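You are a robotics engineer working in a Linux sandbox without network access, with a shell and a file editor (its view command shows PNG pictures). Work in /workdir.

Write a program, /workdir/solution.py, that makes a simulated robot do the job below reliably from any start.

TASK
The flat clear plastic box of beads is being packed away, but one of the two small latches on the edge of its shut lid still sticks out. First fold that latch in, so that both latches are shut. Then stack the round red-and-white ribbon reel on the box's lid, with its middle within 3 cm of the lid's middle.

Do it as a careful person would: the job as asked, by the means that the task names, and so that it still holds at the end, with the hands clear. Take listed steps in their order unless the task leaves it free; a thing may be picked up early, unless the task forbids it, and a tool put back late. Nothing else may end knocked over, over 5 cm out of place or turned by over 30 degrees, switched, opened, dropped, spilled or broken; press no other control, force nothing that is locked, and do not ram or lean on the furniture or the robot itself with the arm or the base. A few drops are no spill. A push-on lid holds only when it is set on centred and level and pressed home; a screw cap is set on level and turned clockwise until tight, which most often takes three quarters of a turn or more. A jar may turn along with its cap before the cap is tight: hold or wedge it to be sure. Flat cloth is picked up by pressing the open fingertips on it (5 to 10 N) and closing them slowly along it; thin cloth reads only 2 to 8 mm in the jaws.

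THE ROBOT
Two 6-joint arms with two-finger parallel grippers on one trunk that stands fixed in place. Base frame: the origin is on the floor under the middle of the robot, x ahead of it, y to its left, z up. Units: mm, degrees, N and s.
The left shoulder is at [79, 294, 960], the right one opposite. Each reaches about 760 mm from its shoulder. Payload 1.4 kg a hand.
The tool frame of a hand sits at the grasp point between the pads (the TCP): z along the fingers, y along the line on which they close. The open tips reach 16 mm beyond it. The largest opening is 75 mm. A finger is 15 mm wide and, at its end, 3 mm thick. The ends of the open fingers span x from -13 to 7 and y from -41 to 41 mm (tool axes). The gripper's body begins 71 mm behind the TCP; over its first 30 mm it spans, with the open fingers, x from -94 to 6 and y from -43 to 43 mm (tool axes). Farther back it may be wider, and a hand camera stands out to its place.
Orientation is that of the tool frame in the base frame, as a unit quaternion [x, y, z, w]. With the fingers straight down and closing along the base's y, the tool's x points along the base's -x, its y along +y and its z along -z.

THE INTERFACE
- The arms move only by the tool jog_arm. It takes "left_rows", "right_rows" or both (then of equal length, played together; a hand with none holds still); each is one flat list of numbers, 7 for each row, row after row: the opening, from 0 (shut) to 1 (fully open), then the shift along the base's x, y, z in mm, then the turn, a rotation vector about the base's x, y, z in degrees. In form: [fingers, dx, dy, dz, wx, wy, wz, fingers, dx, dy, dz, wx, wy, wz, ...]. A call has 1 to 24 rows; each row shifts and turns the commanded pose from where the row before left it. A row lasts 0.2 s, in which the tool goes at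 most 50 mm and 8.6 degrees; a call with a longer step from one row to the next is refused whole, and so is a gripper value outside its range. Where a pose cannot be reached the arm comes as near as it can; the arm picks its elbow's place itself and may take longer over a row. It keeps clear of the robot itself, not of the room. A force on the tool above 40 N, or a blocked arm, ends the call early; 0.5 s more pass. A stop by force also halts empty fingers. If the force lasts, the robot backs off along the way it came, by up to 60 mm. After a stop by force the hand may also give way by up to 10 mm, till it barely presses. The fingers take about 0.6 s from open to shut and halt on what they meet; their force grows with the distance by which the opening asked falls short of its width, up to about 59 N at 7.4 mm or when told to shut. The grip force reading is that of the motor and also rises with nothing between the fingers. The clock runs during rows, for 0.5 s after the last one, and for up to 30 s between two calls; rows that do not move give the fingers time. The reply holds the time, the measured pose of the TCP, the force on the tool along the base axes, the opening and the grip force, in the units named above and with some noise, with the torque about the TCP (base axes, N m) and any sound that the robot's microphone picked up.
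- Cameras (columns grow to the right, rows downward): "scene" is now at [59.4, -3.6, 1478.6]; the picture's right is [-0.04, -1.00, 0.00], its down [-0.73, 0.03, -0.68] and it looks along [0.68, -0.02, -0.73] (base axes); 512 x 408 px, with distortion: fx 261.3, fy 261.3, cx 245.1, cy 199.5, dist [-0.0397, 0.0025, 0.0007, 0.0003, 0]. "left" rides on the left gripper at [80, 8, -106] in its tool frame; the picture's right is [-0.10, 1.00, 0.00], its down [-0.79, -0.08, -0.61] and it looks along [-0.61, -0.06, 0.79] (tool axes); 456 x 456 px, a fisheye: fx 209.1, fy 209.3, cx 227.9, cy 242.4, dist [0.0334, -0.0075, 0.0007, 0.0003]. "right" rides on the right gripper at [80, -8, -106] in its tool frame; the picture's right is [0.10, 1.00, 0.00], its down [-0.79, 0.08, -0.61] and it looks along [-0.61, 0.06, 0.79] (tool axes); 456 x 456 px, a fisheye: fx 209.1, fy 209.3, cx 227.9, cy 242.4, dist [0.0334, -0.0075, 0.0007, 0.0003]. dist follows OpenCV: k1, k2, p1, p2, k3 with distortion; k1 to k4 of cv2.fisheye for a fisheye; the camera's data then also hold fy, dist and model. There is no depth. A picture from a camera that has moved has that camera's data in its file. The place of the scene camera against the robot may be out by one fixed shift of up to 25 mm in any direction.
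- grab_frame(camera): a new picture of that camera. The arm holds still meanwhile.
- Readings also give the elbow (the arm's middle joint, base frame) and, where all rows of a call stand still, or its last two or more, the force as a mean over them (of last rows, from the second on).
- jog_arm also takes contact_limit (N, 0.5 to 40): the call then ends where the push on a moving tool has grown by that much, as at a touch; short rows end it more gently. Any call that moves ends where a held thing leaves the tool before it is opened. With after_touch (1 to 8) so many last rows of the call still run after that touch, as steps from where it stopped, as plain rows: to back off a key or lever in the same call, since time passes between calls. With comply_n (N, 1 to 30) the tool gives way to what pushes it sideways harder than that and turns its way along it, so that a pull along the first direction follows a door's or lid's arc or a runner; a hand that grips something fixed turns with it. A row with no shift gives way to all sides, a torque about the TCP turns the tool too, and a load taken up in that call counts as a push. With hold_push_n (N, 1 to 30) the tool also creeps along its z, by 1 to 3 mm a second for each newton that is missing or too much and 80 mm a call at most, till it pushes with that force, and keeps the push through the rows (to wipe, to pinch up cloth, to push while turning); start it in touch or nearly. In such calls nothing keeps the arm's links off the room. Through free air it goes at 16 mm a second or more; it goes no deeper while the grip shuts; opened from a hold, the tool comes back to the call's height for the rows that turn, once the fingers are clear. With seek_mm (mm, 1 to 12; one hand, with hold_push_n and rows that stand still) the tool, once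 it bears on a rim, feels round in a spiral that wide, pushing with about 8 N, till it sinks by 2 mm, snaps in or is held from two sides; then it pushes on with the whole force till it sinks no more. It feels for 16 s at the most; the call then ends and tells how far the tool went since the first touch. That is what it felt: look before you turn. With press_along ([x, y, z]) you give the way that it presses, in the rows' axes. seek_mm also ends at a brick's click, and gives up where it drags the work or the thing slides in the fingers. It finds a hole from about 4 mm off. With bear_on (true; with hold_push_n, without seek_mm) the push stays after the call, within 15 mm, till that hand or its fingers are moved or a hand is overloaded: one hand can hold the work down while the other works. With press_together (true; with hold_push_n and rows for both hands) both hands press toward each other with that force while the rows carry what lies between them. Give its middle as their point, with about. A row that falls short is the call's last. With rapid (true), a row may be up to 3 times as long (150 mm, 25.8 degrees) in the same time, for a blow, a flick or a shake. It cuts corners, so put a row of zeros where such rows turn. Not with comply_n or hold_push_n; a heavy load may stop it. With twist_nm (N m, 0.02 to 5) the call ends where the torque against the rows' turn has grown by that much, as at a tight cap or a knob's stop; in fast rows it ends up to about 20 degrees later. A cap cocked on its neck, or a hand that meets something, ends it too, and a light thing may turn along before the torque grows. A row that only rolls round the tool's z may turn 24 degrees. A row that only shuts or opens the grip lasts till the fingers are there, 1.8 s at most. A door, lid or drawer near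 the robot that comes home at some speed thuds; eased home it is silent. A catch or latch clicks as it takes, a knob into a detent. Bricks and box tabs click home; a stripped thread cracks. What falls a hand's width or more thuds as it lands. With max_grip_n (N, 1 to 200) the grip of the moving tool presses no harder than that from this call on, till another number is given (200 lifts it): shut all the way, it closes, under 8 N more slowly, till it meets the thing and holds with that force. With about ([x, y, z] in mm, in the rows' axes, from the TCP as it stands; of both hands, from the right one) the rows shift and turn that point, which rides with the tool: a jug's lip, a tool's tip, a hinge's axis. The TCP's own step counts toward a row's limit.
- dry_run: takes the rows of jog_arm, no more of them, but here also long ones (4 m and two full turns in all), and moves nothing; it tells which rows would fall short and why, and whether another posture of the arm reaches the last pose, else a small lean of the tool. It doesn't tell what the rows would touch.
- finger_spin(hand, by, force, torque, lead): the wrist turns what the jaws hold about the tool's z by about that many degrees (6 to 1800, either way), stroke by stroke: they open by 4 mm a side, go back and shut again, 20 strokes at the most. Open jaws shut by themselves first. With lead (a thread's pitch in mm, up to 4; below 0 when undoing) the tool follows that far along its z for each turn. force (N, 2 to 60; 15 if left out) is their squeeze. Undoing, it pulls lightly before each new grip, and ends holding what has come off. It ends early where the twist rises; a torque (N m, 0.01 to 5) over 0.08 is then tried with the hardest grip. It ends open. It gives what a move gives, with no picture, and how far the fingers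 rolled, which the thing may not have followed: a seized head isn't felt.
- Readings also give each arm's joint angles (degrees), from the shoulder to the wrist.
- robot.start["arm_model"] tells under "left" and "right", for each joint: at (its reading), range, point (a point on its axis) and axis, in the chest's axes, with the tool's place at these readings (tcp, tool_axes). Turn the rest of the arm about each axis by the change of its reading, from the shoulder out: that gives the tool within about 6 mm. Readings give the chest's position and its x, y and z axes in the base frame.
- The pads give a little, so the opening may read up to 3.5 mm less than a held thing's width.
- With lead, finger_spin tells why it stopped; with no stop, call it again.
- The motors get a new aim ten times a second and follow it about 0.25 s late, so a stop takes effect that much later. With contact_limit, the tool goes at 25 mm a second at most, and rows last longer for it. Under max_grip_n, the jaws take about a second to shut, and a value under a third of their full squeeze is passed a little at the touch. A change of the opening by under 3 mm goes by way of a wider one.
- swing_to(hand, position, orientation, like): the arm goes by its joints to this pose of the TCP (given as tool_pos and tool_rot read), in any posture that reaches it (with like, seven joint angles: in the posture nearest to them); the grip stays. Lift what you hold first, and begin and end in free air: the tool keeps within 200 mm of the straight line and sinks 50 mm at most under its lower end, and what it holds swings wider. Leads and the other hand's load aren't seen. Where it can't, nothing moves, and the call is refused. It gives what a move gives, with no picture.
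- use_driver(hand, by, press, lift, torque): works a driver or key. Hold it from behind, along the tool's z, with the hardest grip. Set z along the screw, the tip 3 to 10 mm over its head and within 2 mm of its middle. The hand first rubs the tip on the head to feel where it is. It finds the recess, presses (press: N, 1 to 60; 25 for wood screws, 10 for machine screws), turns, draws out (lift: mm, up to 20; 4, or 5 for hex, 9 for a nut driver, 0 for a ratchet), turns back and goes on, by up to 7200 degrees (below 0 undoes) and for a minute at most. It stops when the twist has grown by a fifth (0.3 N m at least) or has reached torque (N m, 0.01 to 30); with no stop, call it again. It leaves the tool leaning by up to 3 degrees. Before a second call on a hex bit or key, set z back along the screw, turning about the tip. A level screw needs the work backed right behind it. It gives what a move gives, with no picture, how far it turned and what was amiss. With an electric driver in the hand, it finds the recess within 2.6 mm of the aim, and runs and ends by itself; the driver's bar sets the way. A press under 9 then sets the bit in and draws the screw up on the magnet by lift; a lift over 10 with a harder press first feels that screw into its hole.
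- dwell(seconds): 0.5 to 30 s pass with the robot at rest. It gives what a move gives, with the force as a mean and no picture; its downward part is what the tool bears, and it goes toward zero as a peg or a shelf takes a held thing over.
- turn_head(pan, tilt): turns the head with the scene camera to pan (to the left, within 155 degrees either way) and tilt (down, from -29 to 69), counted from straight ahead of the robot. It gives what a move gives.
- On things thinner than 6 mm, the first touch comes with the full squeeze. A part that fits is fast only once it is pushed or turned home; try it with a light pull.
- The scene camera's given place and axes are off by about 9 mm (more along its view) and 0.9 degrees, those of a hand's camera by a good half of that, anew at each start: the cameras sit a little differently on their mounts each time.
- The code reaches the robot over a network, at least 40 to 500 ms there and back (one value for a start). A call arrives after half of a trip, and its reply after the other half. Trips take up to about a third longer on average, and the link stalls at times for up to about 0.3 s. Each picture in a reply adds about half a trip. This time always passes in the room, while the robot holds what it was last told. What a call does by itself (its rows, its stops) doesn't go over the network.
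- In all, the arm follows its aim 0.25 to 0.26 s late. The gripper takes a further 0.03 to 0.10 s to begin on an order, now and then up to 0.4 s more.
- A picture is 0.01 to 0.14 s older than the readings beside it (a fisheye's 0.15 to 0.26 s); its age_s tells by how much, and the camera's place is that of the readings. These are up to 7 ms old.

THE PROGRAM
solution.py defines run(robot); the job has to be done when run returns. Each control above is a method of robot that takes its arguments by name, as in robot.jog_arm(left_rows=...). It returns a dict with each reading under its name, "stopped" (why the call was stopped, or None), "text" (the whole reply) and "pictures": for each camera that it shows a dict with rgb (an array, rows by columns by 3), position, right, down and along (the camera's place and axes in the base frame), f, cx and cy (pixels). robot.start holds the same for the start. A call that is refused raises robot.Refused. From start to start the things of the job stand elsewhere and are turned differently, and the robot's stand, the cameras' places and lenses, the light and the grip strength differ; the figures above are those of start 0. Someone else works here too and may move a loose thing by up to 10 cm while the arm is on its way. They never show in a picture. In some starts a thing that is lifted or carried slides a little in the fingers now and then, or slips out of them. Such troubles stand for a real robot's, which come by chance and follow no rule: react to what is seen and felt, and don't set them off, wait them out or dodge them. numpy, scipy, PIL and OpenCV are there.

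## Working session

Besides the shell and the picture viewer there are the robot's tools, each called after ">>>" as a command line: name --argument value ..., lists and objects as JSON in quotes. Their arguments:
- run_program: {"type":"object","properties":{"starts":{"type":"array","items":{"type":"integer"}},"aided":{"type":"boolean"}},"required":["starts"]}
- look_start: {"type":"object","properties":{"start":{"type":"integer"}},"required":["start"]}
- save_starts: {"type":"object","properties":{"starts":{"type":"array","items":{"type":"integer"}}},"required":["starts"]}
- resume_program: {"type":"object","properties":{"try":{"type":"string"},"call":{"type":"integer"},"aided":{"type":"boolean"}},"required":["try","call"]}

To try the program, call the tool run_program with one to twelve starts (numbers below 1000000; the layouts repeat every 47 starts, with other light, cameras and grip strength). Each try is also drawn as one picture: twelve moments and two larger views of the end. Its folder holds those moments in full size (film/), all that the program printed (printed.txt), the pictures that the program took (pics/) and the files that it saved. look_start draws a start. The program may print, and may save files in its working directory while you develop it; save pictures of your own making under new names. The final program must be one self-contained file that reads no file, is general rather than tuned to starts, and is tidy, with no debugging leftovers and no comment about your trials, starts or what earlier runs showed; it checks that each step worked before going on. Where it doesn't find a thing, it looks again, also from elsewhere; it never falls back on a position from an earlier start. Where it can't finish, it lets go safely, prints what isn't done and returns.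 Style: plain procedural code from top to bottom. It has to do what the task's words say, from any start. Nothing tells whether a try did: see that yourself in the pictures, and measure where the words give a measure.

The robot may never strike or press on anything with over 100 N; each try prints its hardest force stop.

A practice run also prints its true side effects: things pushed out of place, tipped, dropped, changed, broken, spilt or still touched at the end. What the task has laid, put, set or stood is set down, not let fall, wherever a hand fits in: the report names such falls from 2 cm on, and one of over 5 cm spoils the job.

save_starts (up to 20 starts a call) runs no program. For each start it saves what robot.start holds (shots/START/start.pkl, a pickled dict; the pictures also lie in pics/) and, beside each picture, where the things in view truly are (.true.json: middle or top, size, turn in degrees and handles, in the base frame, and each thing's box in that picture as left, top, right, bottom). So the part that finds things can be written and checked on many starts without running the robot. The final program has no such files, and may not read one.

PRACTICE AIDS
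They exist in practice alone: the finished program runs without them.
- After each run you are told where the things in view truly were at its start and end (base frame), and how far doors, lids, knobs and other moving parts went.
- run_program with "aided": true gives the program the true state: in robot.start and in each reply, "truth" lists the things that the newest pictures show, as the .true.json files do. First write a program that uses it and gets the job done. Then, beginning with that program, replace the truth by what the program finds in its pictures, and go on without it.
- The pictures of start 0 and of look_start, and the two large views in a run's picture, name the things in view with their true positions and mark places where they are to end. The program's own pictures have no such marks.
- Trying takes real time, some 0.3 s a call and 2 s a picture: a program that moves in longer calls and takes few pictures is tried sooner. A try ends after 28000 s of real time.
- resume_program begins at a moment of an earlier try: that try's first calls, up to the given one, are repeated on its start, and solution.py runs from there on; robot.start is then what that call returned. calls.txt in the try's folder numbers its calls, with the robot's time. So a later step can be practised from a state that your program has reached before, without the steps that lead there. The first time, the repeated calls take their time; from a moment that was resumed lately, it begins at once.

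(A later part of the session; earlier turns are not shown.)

```bash
cd /workdir; cat src/p4_plan.py; cat dev/wrap.py; cat dev/collect.py; cat dev/cam.py; cat dev/mont.py; cat dev/summ2.py
```

```text
# ---------------------------------------------------------------- plans

def plan_view(arms, target, distance):
    """The arm and pose from which a hand camera looks most squarely down on a target, past the fingers."""
    plans = []
    for arm in arms:
        axes, tilt = postures(arm, target, 2)
        places = target - axes @ (LENS + distance * unit(np.array([-0.07, 0, 1])))
        cost = tilt + strain(arm, places, axes)
        best = cost.argmin()
        plans.append((cost[best], arm, places[best], axes[best]))
    return min(plans, key=lambda plan: plan[0])


def leading_tip(axes, outward):
    """The part of the shut fingertips, from the TCP, that meets a wall facing outward first."""
    corners = np.einsum("...ij,kj->...ki", axes, TIP_CORNERS)
    weights = np.exp(-(corners - corners.mean(-2, keepdims=True)) @ outward)[..., None]
    return (weights * corners).sum(-2) / weights.sum(-2)


def overhang(axes, outward):
    """By how many degrees the shut fingers lean over a wall that faces outward."""
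    edges = np.einsum("...ij,kj->...ki", axes, FINGER_EDGES)
    return np.degrees(np.arctan2(-edges @ outward, edges[..., 2])).max(-1)


def headroom(axes):
    """How far the hand's body and its camera are above the fingertips."""
    body = np.minimum((axes[..., 2, :] @ BODY_CORNERS.T).min(-1), axes[..., 2, :] @ CAMERA_BODY - CAMERA_RADIUS)
    return body - (axes[..., 2, :] @ TIP_CORNERS.T).mean(-1)


def plan_fold(arms, hinge, outward, coarse=1):
    """The cost, arm and orientation with which upright fingertips can wipe down the wall at a latch."""
    plans = []
    for arm in arms:
        axes, tilt = postures(arm, hinge, coarse)
        lean = overhang(axes, outward)
        usable = (lean < 8) & (headroom(axes) > 24)
        axes, tilt, lean = axes[usable], tilt[usable], lean[usable]
        places = hinge - leading_tip(axes, outward)
        cost = tilt + 2 * np.maximum(lean + 4, 0) + np.maximum(-lean - 15, 0)
        cost += np.maximum(strain(arm, places - 12 * UP, axes), strain(arm, places + 10 * outward + 20 * UP, axes))
        best = cost.argmin()
        plans.append((cost[best], arm, axes[best]))
    return min(plans, key=lambda plan: plan[0])


# ======== development wrapper
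import pickle as _pk, time as _time, traceback as _tb, sys as _sys
_run = run
_D = {'truth': {}, 'n': 0}
def _log(*a):
    with open('dev.log', 'a') as f: print(*a, file=f)
class _Proxy:
    def __init__(s, r):
        s.r = r; s.start = r.start; s.Refused = r.Refused; s.last = r.start; s.k = 0; s.note(r.start)
    def note(s, r):
        for t in r.get('truth') or []: _D['truth'][t['name']] = t
        if 'left_tool_pos' in r: s.last = r
    def __getattr__(s, name):
        fn = getattr(s.r, name)
        def call(**kw):
            r = fn(**kw); s.note(r); s.k += 1; T = _D['truth']
            who = '>'.join(f.name for f in _tb.extract_stack()[:-1] if f.filename == __file__ and f.name not in ('run', 'jog', 'move', 'take_picture'))
            if name == 'grab_frame':
                d = dict(r); d['state'] = {k: v for k, v in s.last.items() if k not in ('pictures', 'truth')}
                d['alltruth'] = {k: v for k, v in T.items() if 'bead box' in k or 'reel' in k}; d['who'] = who; d.pop('truth', None)
                d['shift'] = {a['side']: a['lens_shift'].copy() for a in _D.get('arms', [])}
                _pk.dump(d, open('g%03d_%s.pkl' % (s.k, kw['camera']), 'wb'))
                _log(s.k, 'GRAB', kw['camera'], who)
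            elif name == 'jog_arm':
                h = 'left' if 'left_rows' in kw else 'right'
                extra = [k[:40] + ':' + str(v)[:90] for k, v in r.items() if k not in ('stopped', 'text', 'time', 'truth', 'pictures') and not k.startswith(('left_', 'right_', 'chest', 'head', 'left joints', 'right joints'))]
                g = lambda n, k: T.get(n, {}).get(k)
                _log(s.k, r['time'], h[0], who, r[h + '_tool_pos'], 'F', r[h + '_ft_force'], 'o', r[h + '_opening'], r[h + '_grasp_force'], *extra,
                     *(['|', g('left bead box latch', 'now'), g('bead box', 'centre'), g('bead box', 'yaw'), g('ribbon reel', 'centre'), g('ribbon reel', 'tilt')] if T else []))
            return r
        return call
_make_arm = make_arm
def make_arm(robot, side):
    a = _make_arm(robot, side); _D.setdefault('arms', []).append(a); return a
def run(robot):
    np.set_printoptions(precision=1, suppress=True, linewidth=200)
    _run(_Proxy(robot))

def run(robot):
    arms=[make_arm(robot,s) for s in('left','right')]
    T=_D['truth']
    for a in arms: park(a)
    robot.turn_head(pan=0,tilt=52);robot.grab_frame(camera='scene')
    b=np.array(T['bead box']['centre']);b[2]=773;B=turn(T['bead box']['yaw']*UP);n=B[:,1]
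    c,a,p,R=plan_view(arms,b,240)
    travel(a,p,R);_log('miss',p-tool_pose(a)[0]);robot.grab_frame(camera=a['side'])
    b=np.array(T['bead box']['centre']);b[2]=773;B=turn(T['bead box']['yaw']*UP);n=B[:,1]
    h=b+B@[-51,65,-1]
    c,a2,R=plan_fold(arms,h,n)
    if np.isfinite(c):
        if a2 is not a: park(a)
        a=a2;tip=leading_tip(R,n)
        p=h+12*n+55*UP-tip;travel(a,p,R);_log('miss',p-tool_pose(a)[0]);robot.grab_frame(camera=a['side'])
        set_grip(a,0)
        p=h+12*n+25*UP-tip;move_exactly(a,p,R);_log('miss',p-tool_pose(a)[0],a['trim']);robot.grab_frame(camera=a['side'])
    park(a);set_grip(a,1)
    r=np.array(T['ribbon reel']['centre'])
    a=min(arms,key=lambda a:np.linalg.norm(flat(r-a['base'])));d=np.linalg.norm(flat(r-a['base']));o=unit(flat(r-a['base']))
    R=hand_axes(heading(o),np.interp(d,[470,660],[10,45]),0,0);tip=R@[7,0,16]
    p=r-30*o+70*UP-tip;travel(a,p,R);_log('miss',p-tool_pose(a)[0]);robot.grab_frame(camera=a['side'])
    if d<680:
        p=r-35*o+35*UP-tip;move_exactly(a,p,R);_log('miss',p-tool_pose(a)[0],a['trim']);robot.grab_frame(camera=a['side'])
import numpy as np,cv2,pickle
from scipy.spatial.transform import Rotation as Rot
def axes(p): return np.array([p['right'],p['down'],p['along']],float)
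def project(p,P):
    P=np.asarray(P,float);c=(P-p['position'])@axes(p).T;k=p['dist']
    if p['model']=='fisheye':
        r=np.hypot(c[...,0],c[...,1])+1e-9;t=np.arctan2(r,c[...,2]);t2=t*t
        s=t*(1+t2*(k[0]+t2*(k[1]+t2*(k[2]+t2*k[3]))))/r;x,y=c[...,0]*s,c[...,1]*s
    else:
        z=np.maximum(c[...,2],1);a,b=c[...,0]/z,c[...,1]/z;r2=a*a+b*b;s=1+r2*(k[0]+r2*(k[1]+r2*k[4]))
        x=a*s+2*k[2]*a*b+k[3]*(r2+2*a*a);y=b*s+k[2]*(r2+2*b*b)+2*k[3]*a*b
    return np.stack([p['f']*x+p['cx'],p['fy']*y+p['cy']],-1)
def overlay(d,sc=2,rot=True,draw=True):
    c,p=next(iter(d['pictures'].items()));im=cv2.resize(np.asarray(p['rgb'])[...,::-1].copy(),None,fx=sc,fy=sc,interpolation=cv2.INTER_CUBIC)
    def pts(P,col):
        for q in project(p,P): cv2.circle(im,tuple(int(v) for v in (q+.5)*sc),1,col,-1)
    T=d.get('alltruth',{})
    if draw and 'bead box' in T:
        b=np.array(T['bead box']['centre']);y=np.radians(T['bead box']['yaw']);b[2]=772
        u=np.array([np.cos(y),np.sin(y),0]);n=np.array([-u[1],u[0],0])
        pts([b+i*92*u+j*65.5*n for i in(-1,1) for j in(-1,1)]+[b-51*u+65*n],(0,255,0))
    if draw and 'ribbon reel' in T:
        a=np.linspace(0,6.28,12);pts(np.array(T['ribbon reel']['centre'])+np.c_[36*np.cos(a),36*np.sin(a),8+0*a],(0,255,0))
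    if draw and c!='scene':
        s=d['state'];R=Rot.from_quat(s[c+'_tool_rot']).as_matrix();t=np.array(s[c+'_tool_pos']);o=s[c+'_opening']/2
        pts([t+R@[0,i*o,z] for i in(-1,1) for z in(0,16)],(0,255,255))
    return im[::-1,::-1].copy() if rot and c!='scene' else im
if __name__=='__main__':
    import sys
    from mont import mont
    out=sys.argv[1];cols=int(sys.argv[2]);sc=float(sys.argv[3]);x0,y0,x1,y1=[int(int(v)*sc) for v in sys.argv[4].split(',')]
    ims=[]
    for f in sys.argv[5:]:
        im=overlay(pickle.load(open(f,'rb')),sc)[y0:y1,x0:x1].copy()
        cv2.putText(im,f.replace('runs/','')[:-4],(4,14),0,.45,(0,255,255),1);ims.append(im)
    mont(ims,cols,out)
import sys,cv2,numpy as np
def mont(ims,cols,out,scale=1):
    ims=[cv2.resize(i,None,fx=scale,fy=scale,interpolation=cv2.INTER_CUBIC if scale>1 else cv2.INTER_AREA) if scale!=1 else i for i in ims]
    h=max(i.shape[0] for i in ims);w=max(i.shape[1] for i in ims)
    rows=(len(ims)+cols-1)//cols
    M=np.zeros((rows*h,cols*w,3),np.uint8)
    for k,i in enumerate(ims):
        if i.ndim==2: i=np.dstack([i]*3)
        M[k//cols*h:k//cols*h+i.shape[0],k%cols*w:k%cols*w+i.shape[1]]=i
    cv2.imwrite(out,M)
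if __name__=='__main__':
    out=sys.argv[1];cols=int(sys.argv[2]);sc=float(sys.argv[3])
    mont([cv2.imread(f) for f in sys.argv[4:]],cols,out,sc)
import json,pickle,glob,os,sys,numpy as np
def truth(s):
    T={}
    for c in ['scene','left','right']:
        for t in json.load(open(f'/workdir/shots/{s}/pics/000_{c}.true.json'))['things']:
            T.setdefault(t['name'],t)
    return T
if __name__=='__main__':
  L=np.array([60,300]);R=np.array([60,-300])
  for s in sorted(int(x) for x in os.listdir('shots')):
    T=truth(s)
    b=np.array(T['bead box']['centre'][:2]);y=np.radians(T['bead box']['yaw']);r=np.array(T['ribbon reel']['centre'][:2])
    u=np.array([np.cos(y),np.sin(y)]);n=np.array([-u[1],u[0]])
    la=b-51*u+66*n
    d=lambda p:(int(np.linalg.norm(p-L)),int(np.linalg.norm(p-R)))
    ang=lambda B:int(np.degrees(np.arctan2(((la-B)[0]*n[1]-(la-B)[1]*n[0]),(la-B)@n)))
    print(s,'box',b,T['bead box']['yaw'],d(b),'latch',d(la),'normal vs radial',ang(L),ang(R),'reel',r,d(r),T['bead box']['foot_top_z'][0],[(k[:1],v['now']) for k,v in T.items() if 'latch' in k])
```

```bash
cd /workdir; ls runs/014_start0 runs/014_start3; grep -h miss runs/014_start*/dev.log | head -50; python3 dev/cam.py /tmp/a.png 4 1 0,0,512,408 runs/014_start*/g*_scene.pkl
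```

```text
runs/014_start0:
calls.txt
dev.log
film
film.png
g004_scene.pkl
g006_left.pkl
g009_left.pkl
g014_left.pkl
g020_right.pkl
g025_right.pkl
pics
printed.txt
solution.py

runs/014_start3:
calls.txt
dev.log
film
film.png
g004_scene.pkl
g007_right.pkl
g010_right.pkl
g015_right.pkl
g020_right.pkl
g022_right.pkl
pics
printed.txt
solution.py
miss [3.7 1.1 1.3]
miss [-0.3 -0.   0.2]
miss [ 0.1 -0.4 -0.4] [-0.4  1.1  2.3]
miss [ 4.  -4.2  2.1]
miss [ 0.8 -1.2  0.5] [ 1.8 -0.8 -0.7]
miss [2.4 0.2 0.4]
miss [-0.5  1.8  0.6]
miss [ 0.   2.1 -3.8] [0.3 0.  0.1]
miss [ 29.2 -11.8   1.3]
miss [-2.9  1.8 -1.6]
miss [ 0.9 -1.6  2.2]
miss [ 1.6 -0.9  2.3] [0.9 0.4 0.7]
miss [5.  0.  2.8]
miss [ 0.5 -1.5  2.9] [ 1.8 -0.7  1.9]
miss [3.  0.2 0.8]
miss [-0.7  0.5  0.3]
miss [-0.  -0.7  0.3] [-0.9  0.   0.6]
miss [ 2.5 -1.4  0.9]
miss [0.8 1.1 0.4] [-0.9  0.   0.6]
miss [0.6 2.  0.4]
miss [-1.9  1.  -2.2]
miss [-1.2 -0.3  0.6] [0. 0. 0.]
miss [5.4 0.9 3.1]
miss [ 0.9 -1.1  1.9] [1.  1.2 1.3]
miss [ 0.5 -0.4  1.3]
miss [-0.3  0.6 -0.9]
miss [ 0.6 -0.2 -0. ] [ 0.8 -0.4  0.7]
miss [ 1.1 -3.6 -0.5]
miss [-0.6  0.6  0.2] [0. 0. 0.]
miss [0.7 0.4 0.4]
miss [ 0.4 -1.5  0.3]
miss [-1.1  0.2 -0. ] [0. 0. 0.]
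miss [1.7 1.3 1. ]
miss [ 0.9  0.8 -0. ] [0. 0. 0.]
miss [-1.8 -0.6  2. ]
miss [-0.2  0.7  1.9]
miss [ 0.4  0.2 -0.9] [ 1.9 -1.3  3.3]
miss [ 0.7 -2.6  4.5]
miss [ 1.2 -0.4  0.5] [-0.6  0.1  0.6]
miss [-1.6  0.2 -0.6]
miss [ 3.5 -1.9  0.6]
miss [ 0.1  0.6 -1. ] [0. 0. 0.]
miss [-1.9  1.2 -1.1]
miss [ 1.3 -0.3  2.1]
miss [-0.  -0.7 -0.6] [2.2 0.7 1. ]
miss [ 0.8 -2.7  0. ]
miss [0.4 0.9 0.1] [0. 0. 0.]
```

View /tmp/a.png

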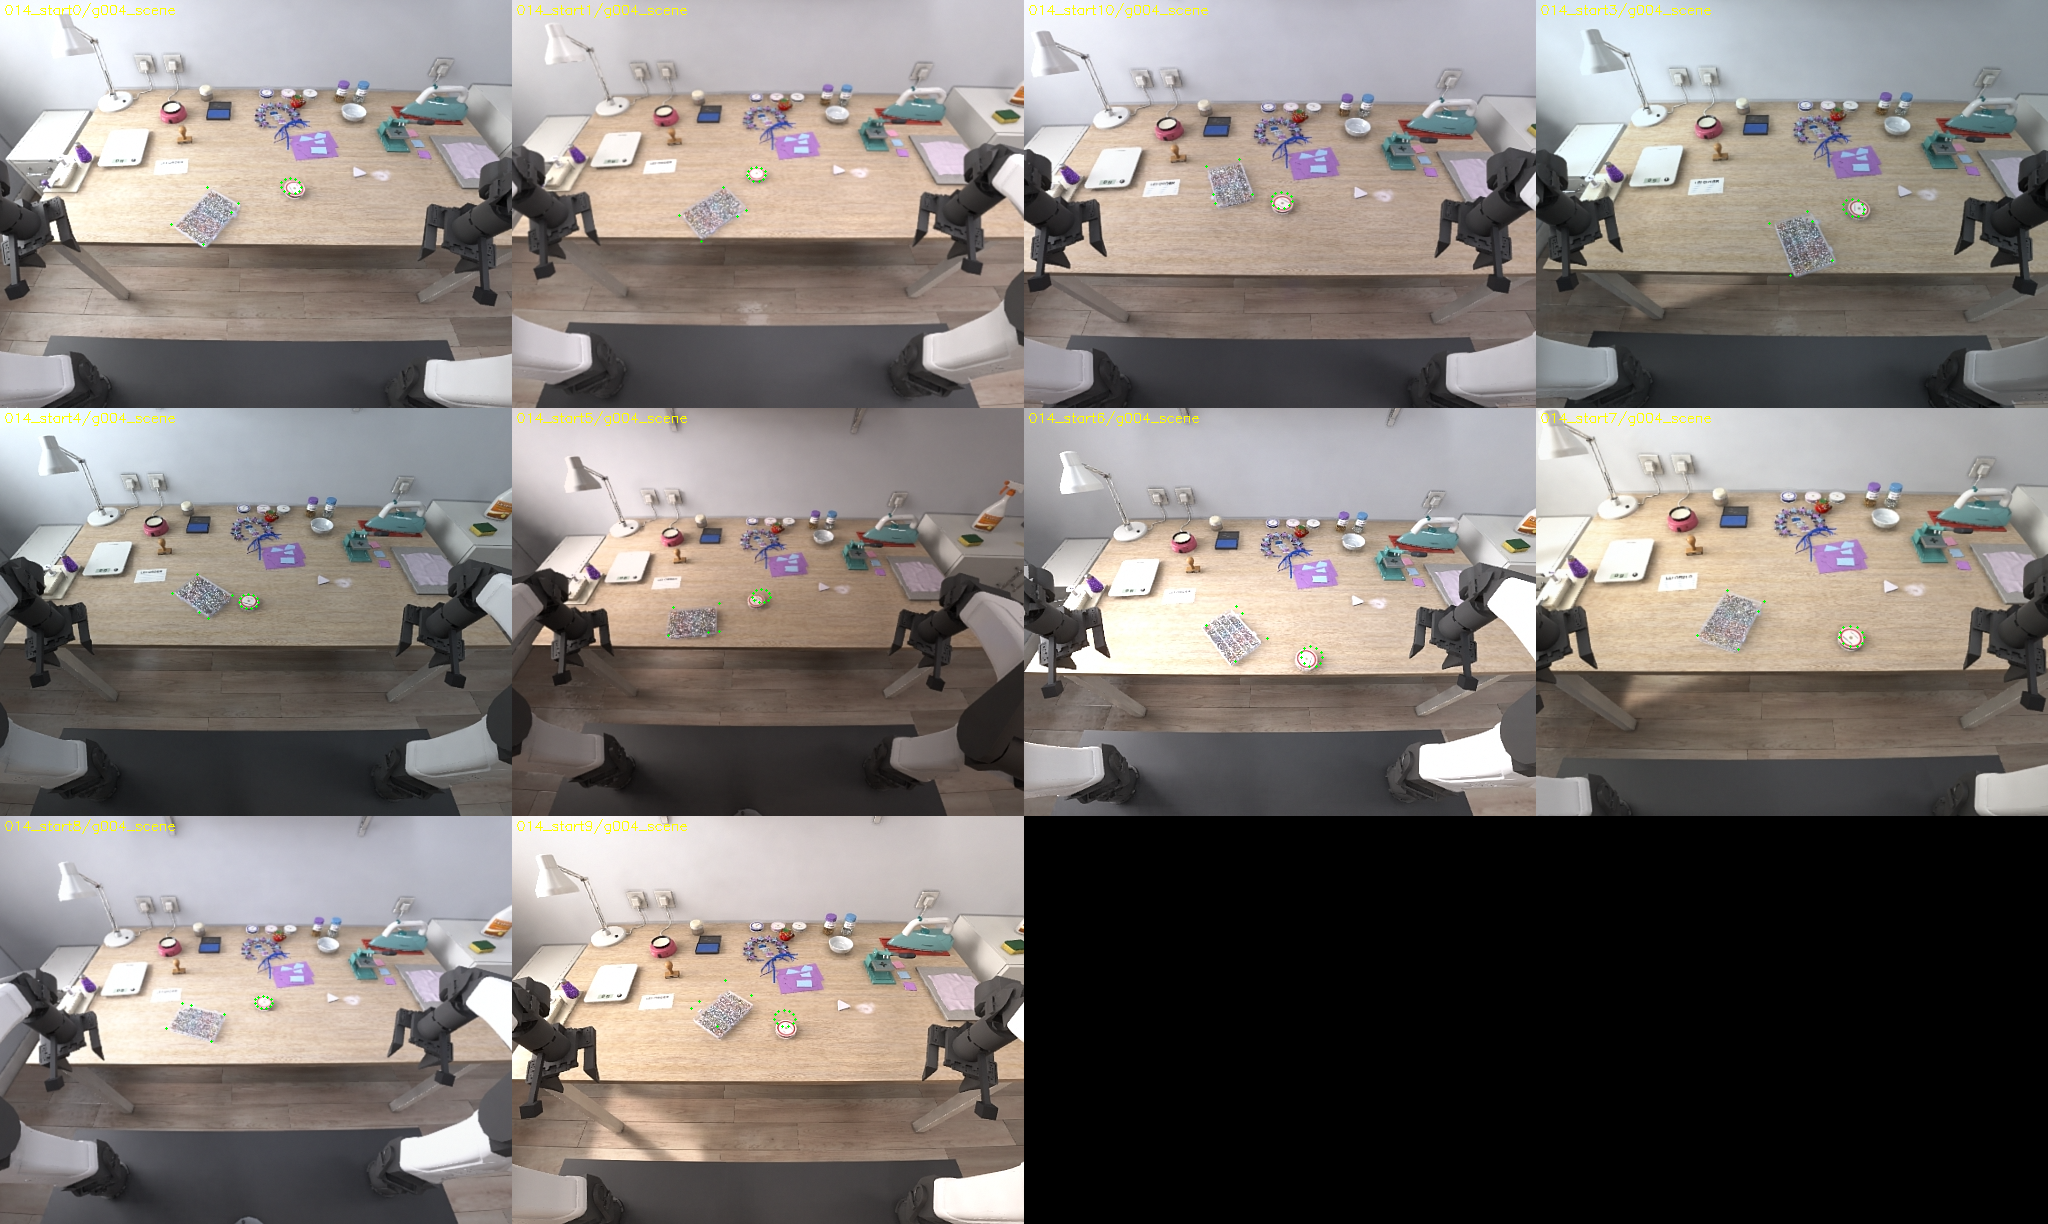

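```bash
cd /workdir; F=""; for d in runs/014_start*; do F="$F $(ls $d/g*.pkl | sed -n 2p)"; done; python3 dev/cam.py /tmp/a.png 4 1.7 80,0,380,300 $F
```

```text
(no output)
```

View /tmp/a.png

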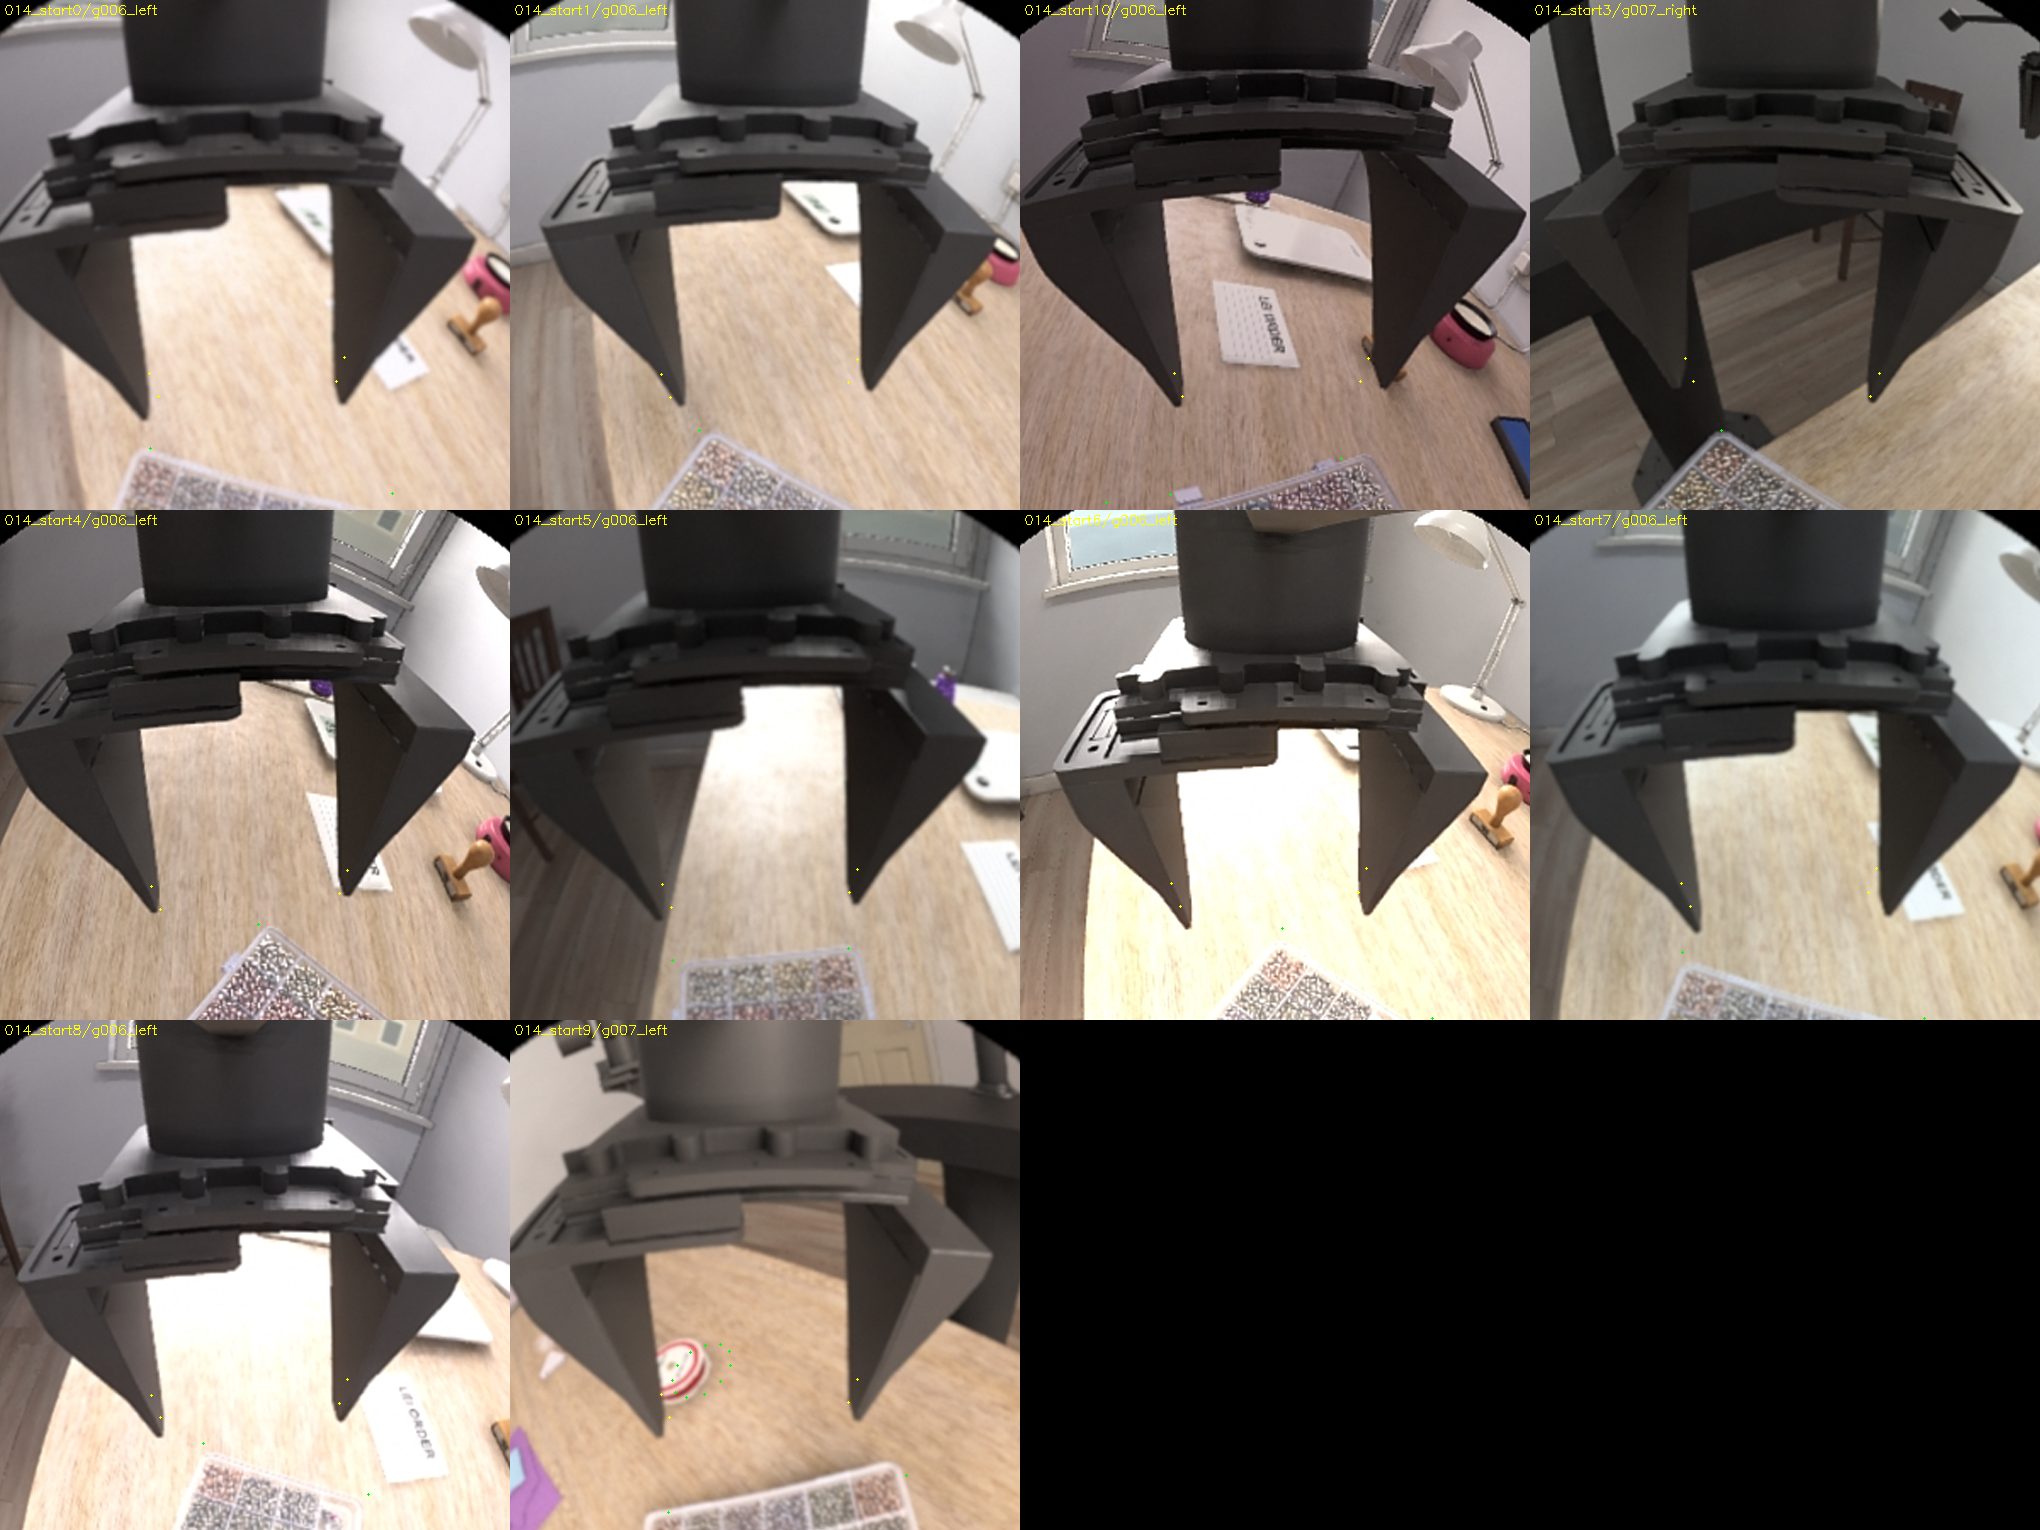

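```bash
cd /workdir; F=""; for d in runs/014_start*; do F="$F $(ls $d/g*.pkl | sed -n 2p)"; done; python3 dev/cam.py /tmp/a.png 4 2 110,220,350,456 $F
```

```text
(no output)
```

View /tmp/a.png

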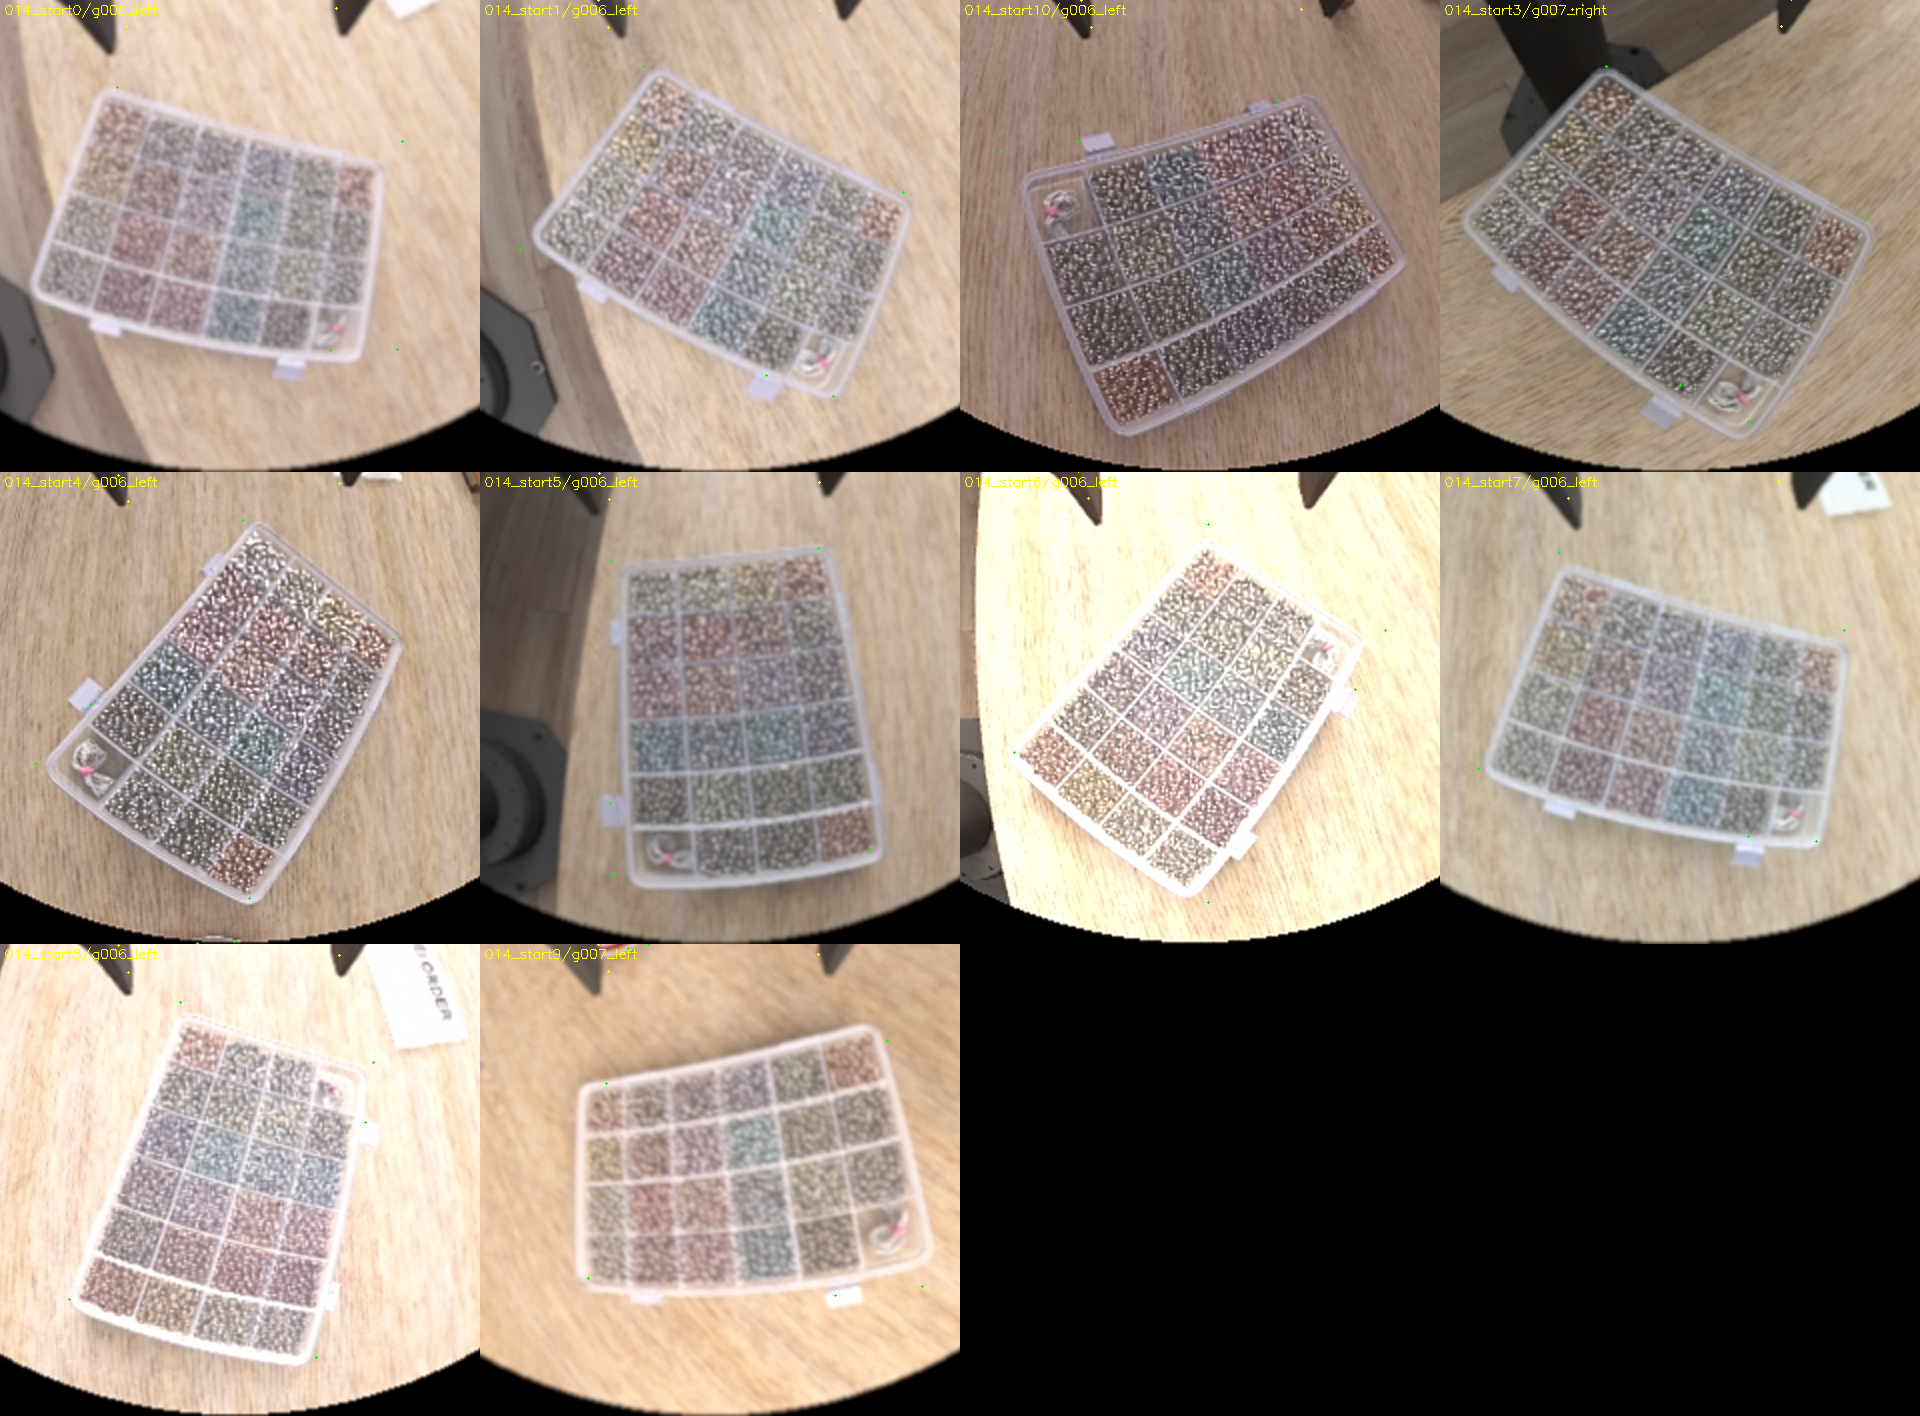

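```bash
cd /workdir; F=""; for d in runs/014_start{0,1,10,3,4,5,6,7,9}; do F="$F $(ls $d/g*.pkl | sed -n 4p)"; done; python3 dev/cam.py /tmp/a.png 3 1.4 0,130,456,456 $F
```

```text
(no output)
```

View /tmp/a.png

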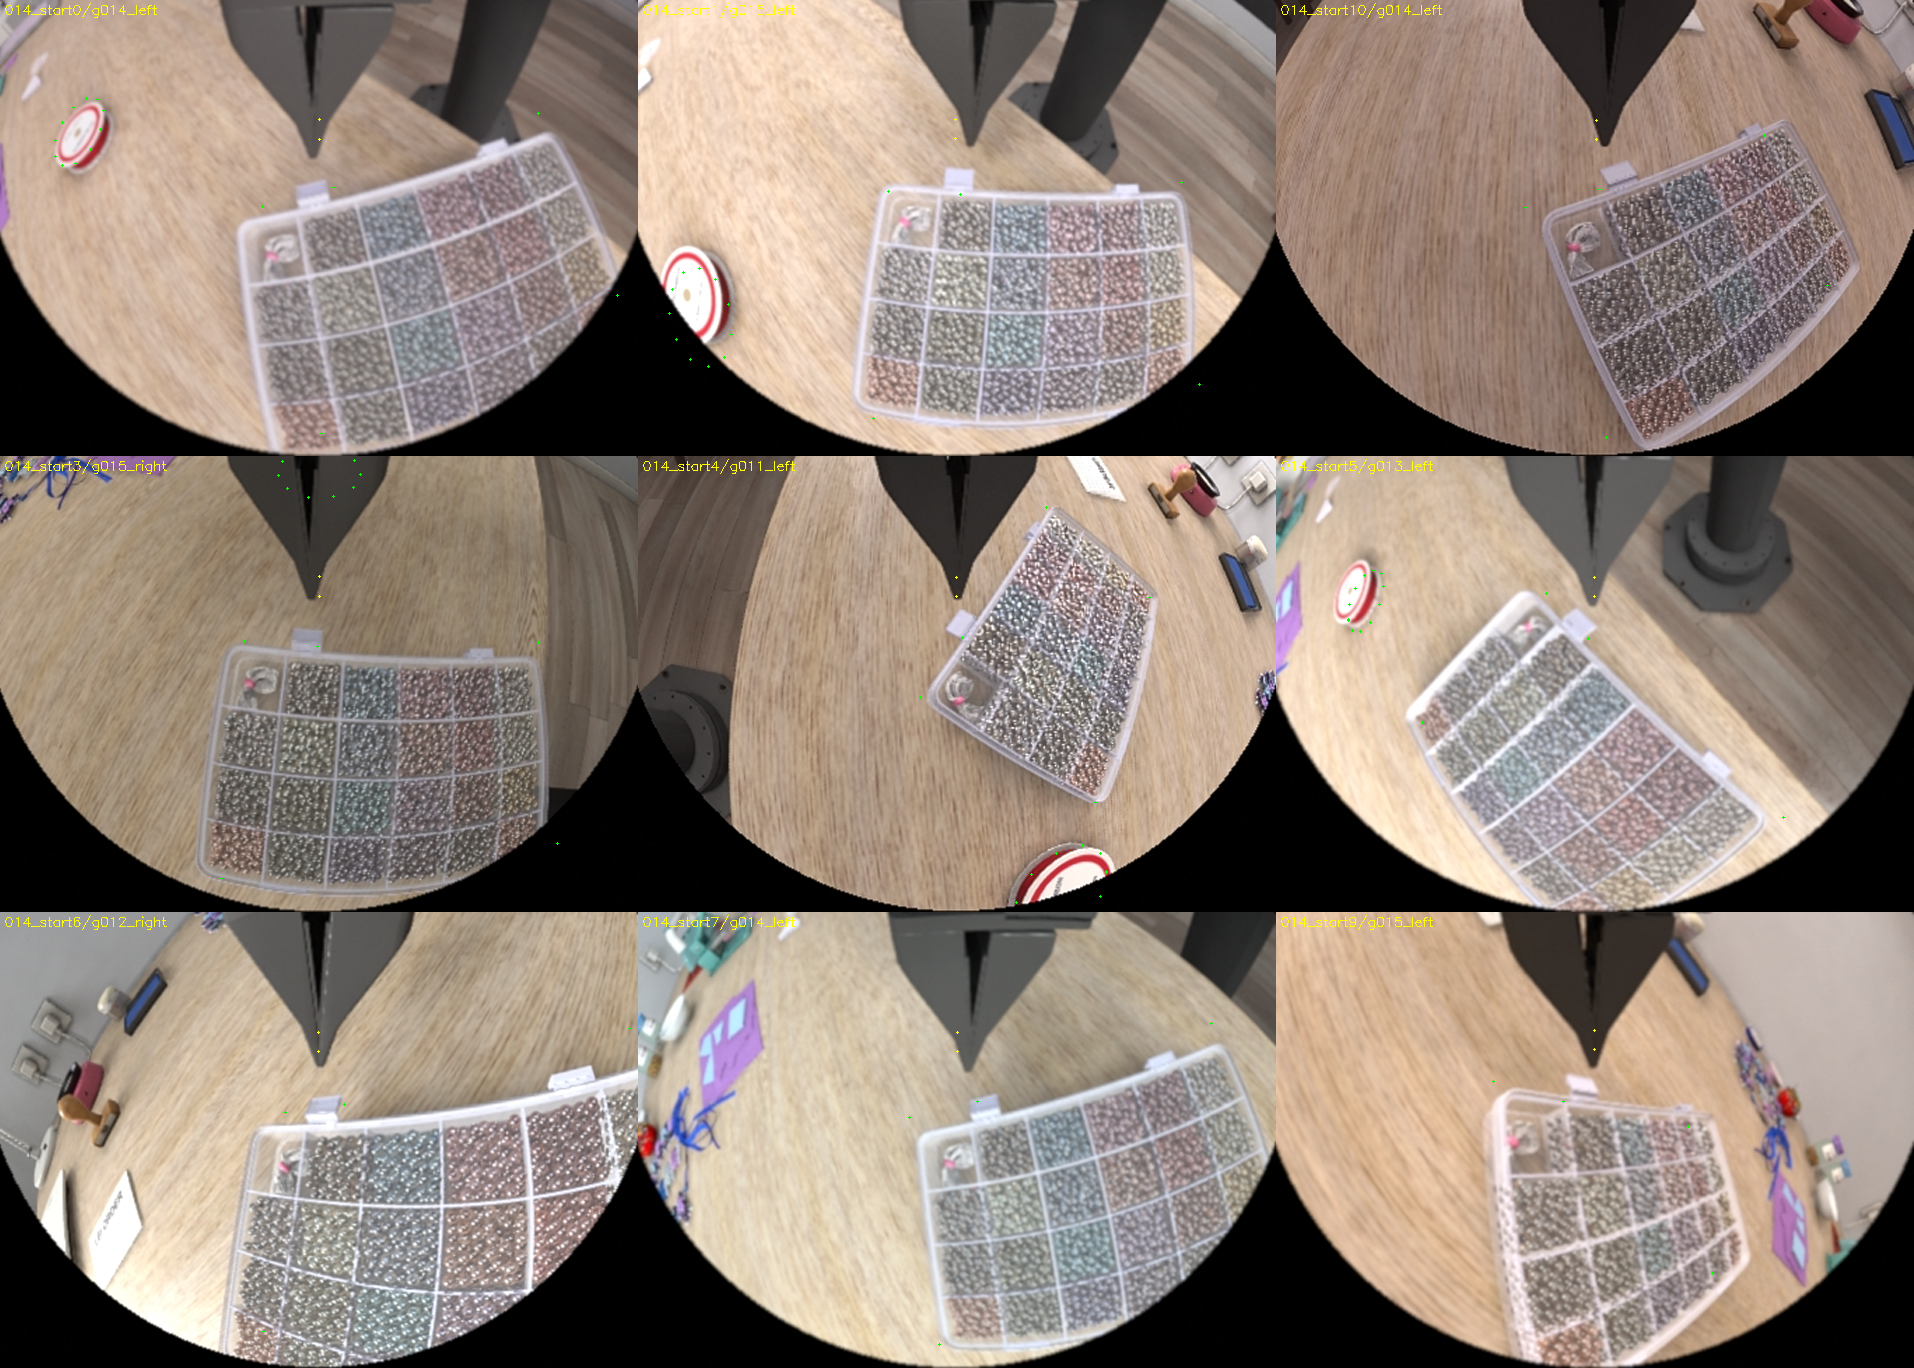

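```bash
cd /workdir; F=""; for d in runs/014_start{0,1,10,3,4,5,6,7,9}; do F="$F $(ls $d/g*.pkl | tail -1)"; done; python3 dev/cam.py /tmp/a.png 3 2 80,140,380,380 $F
```

```text
(no output)
```

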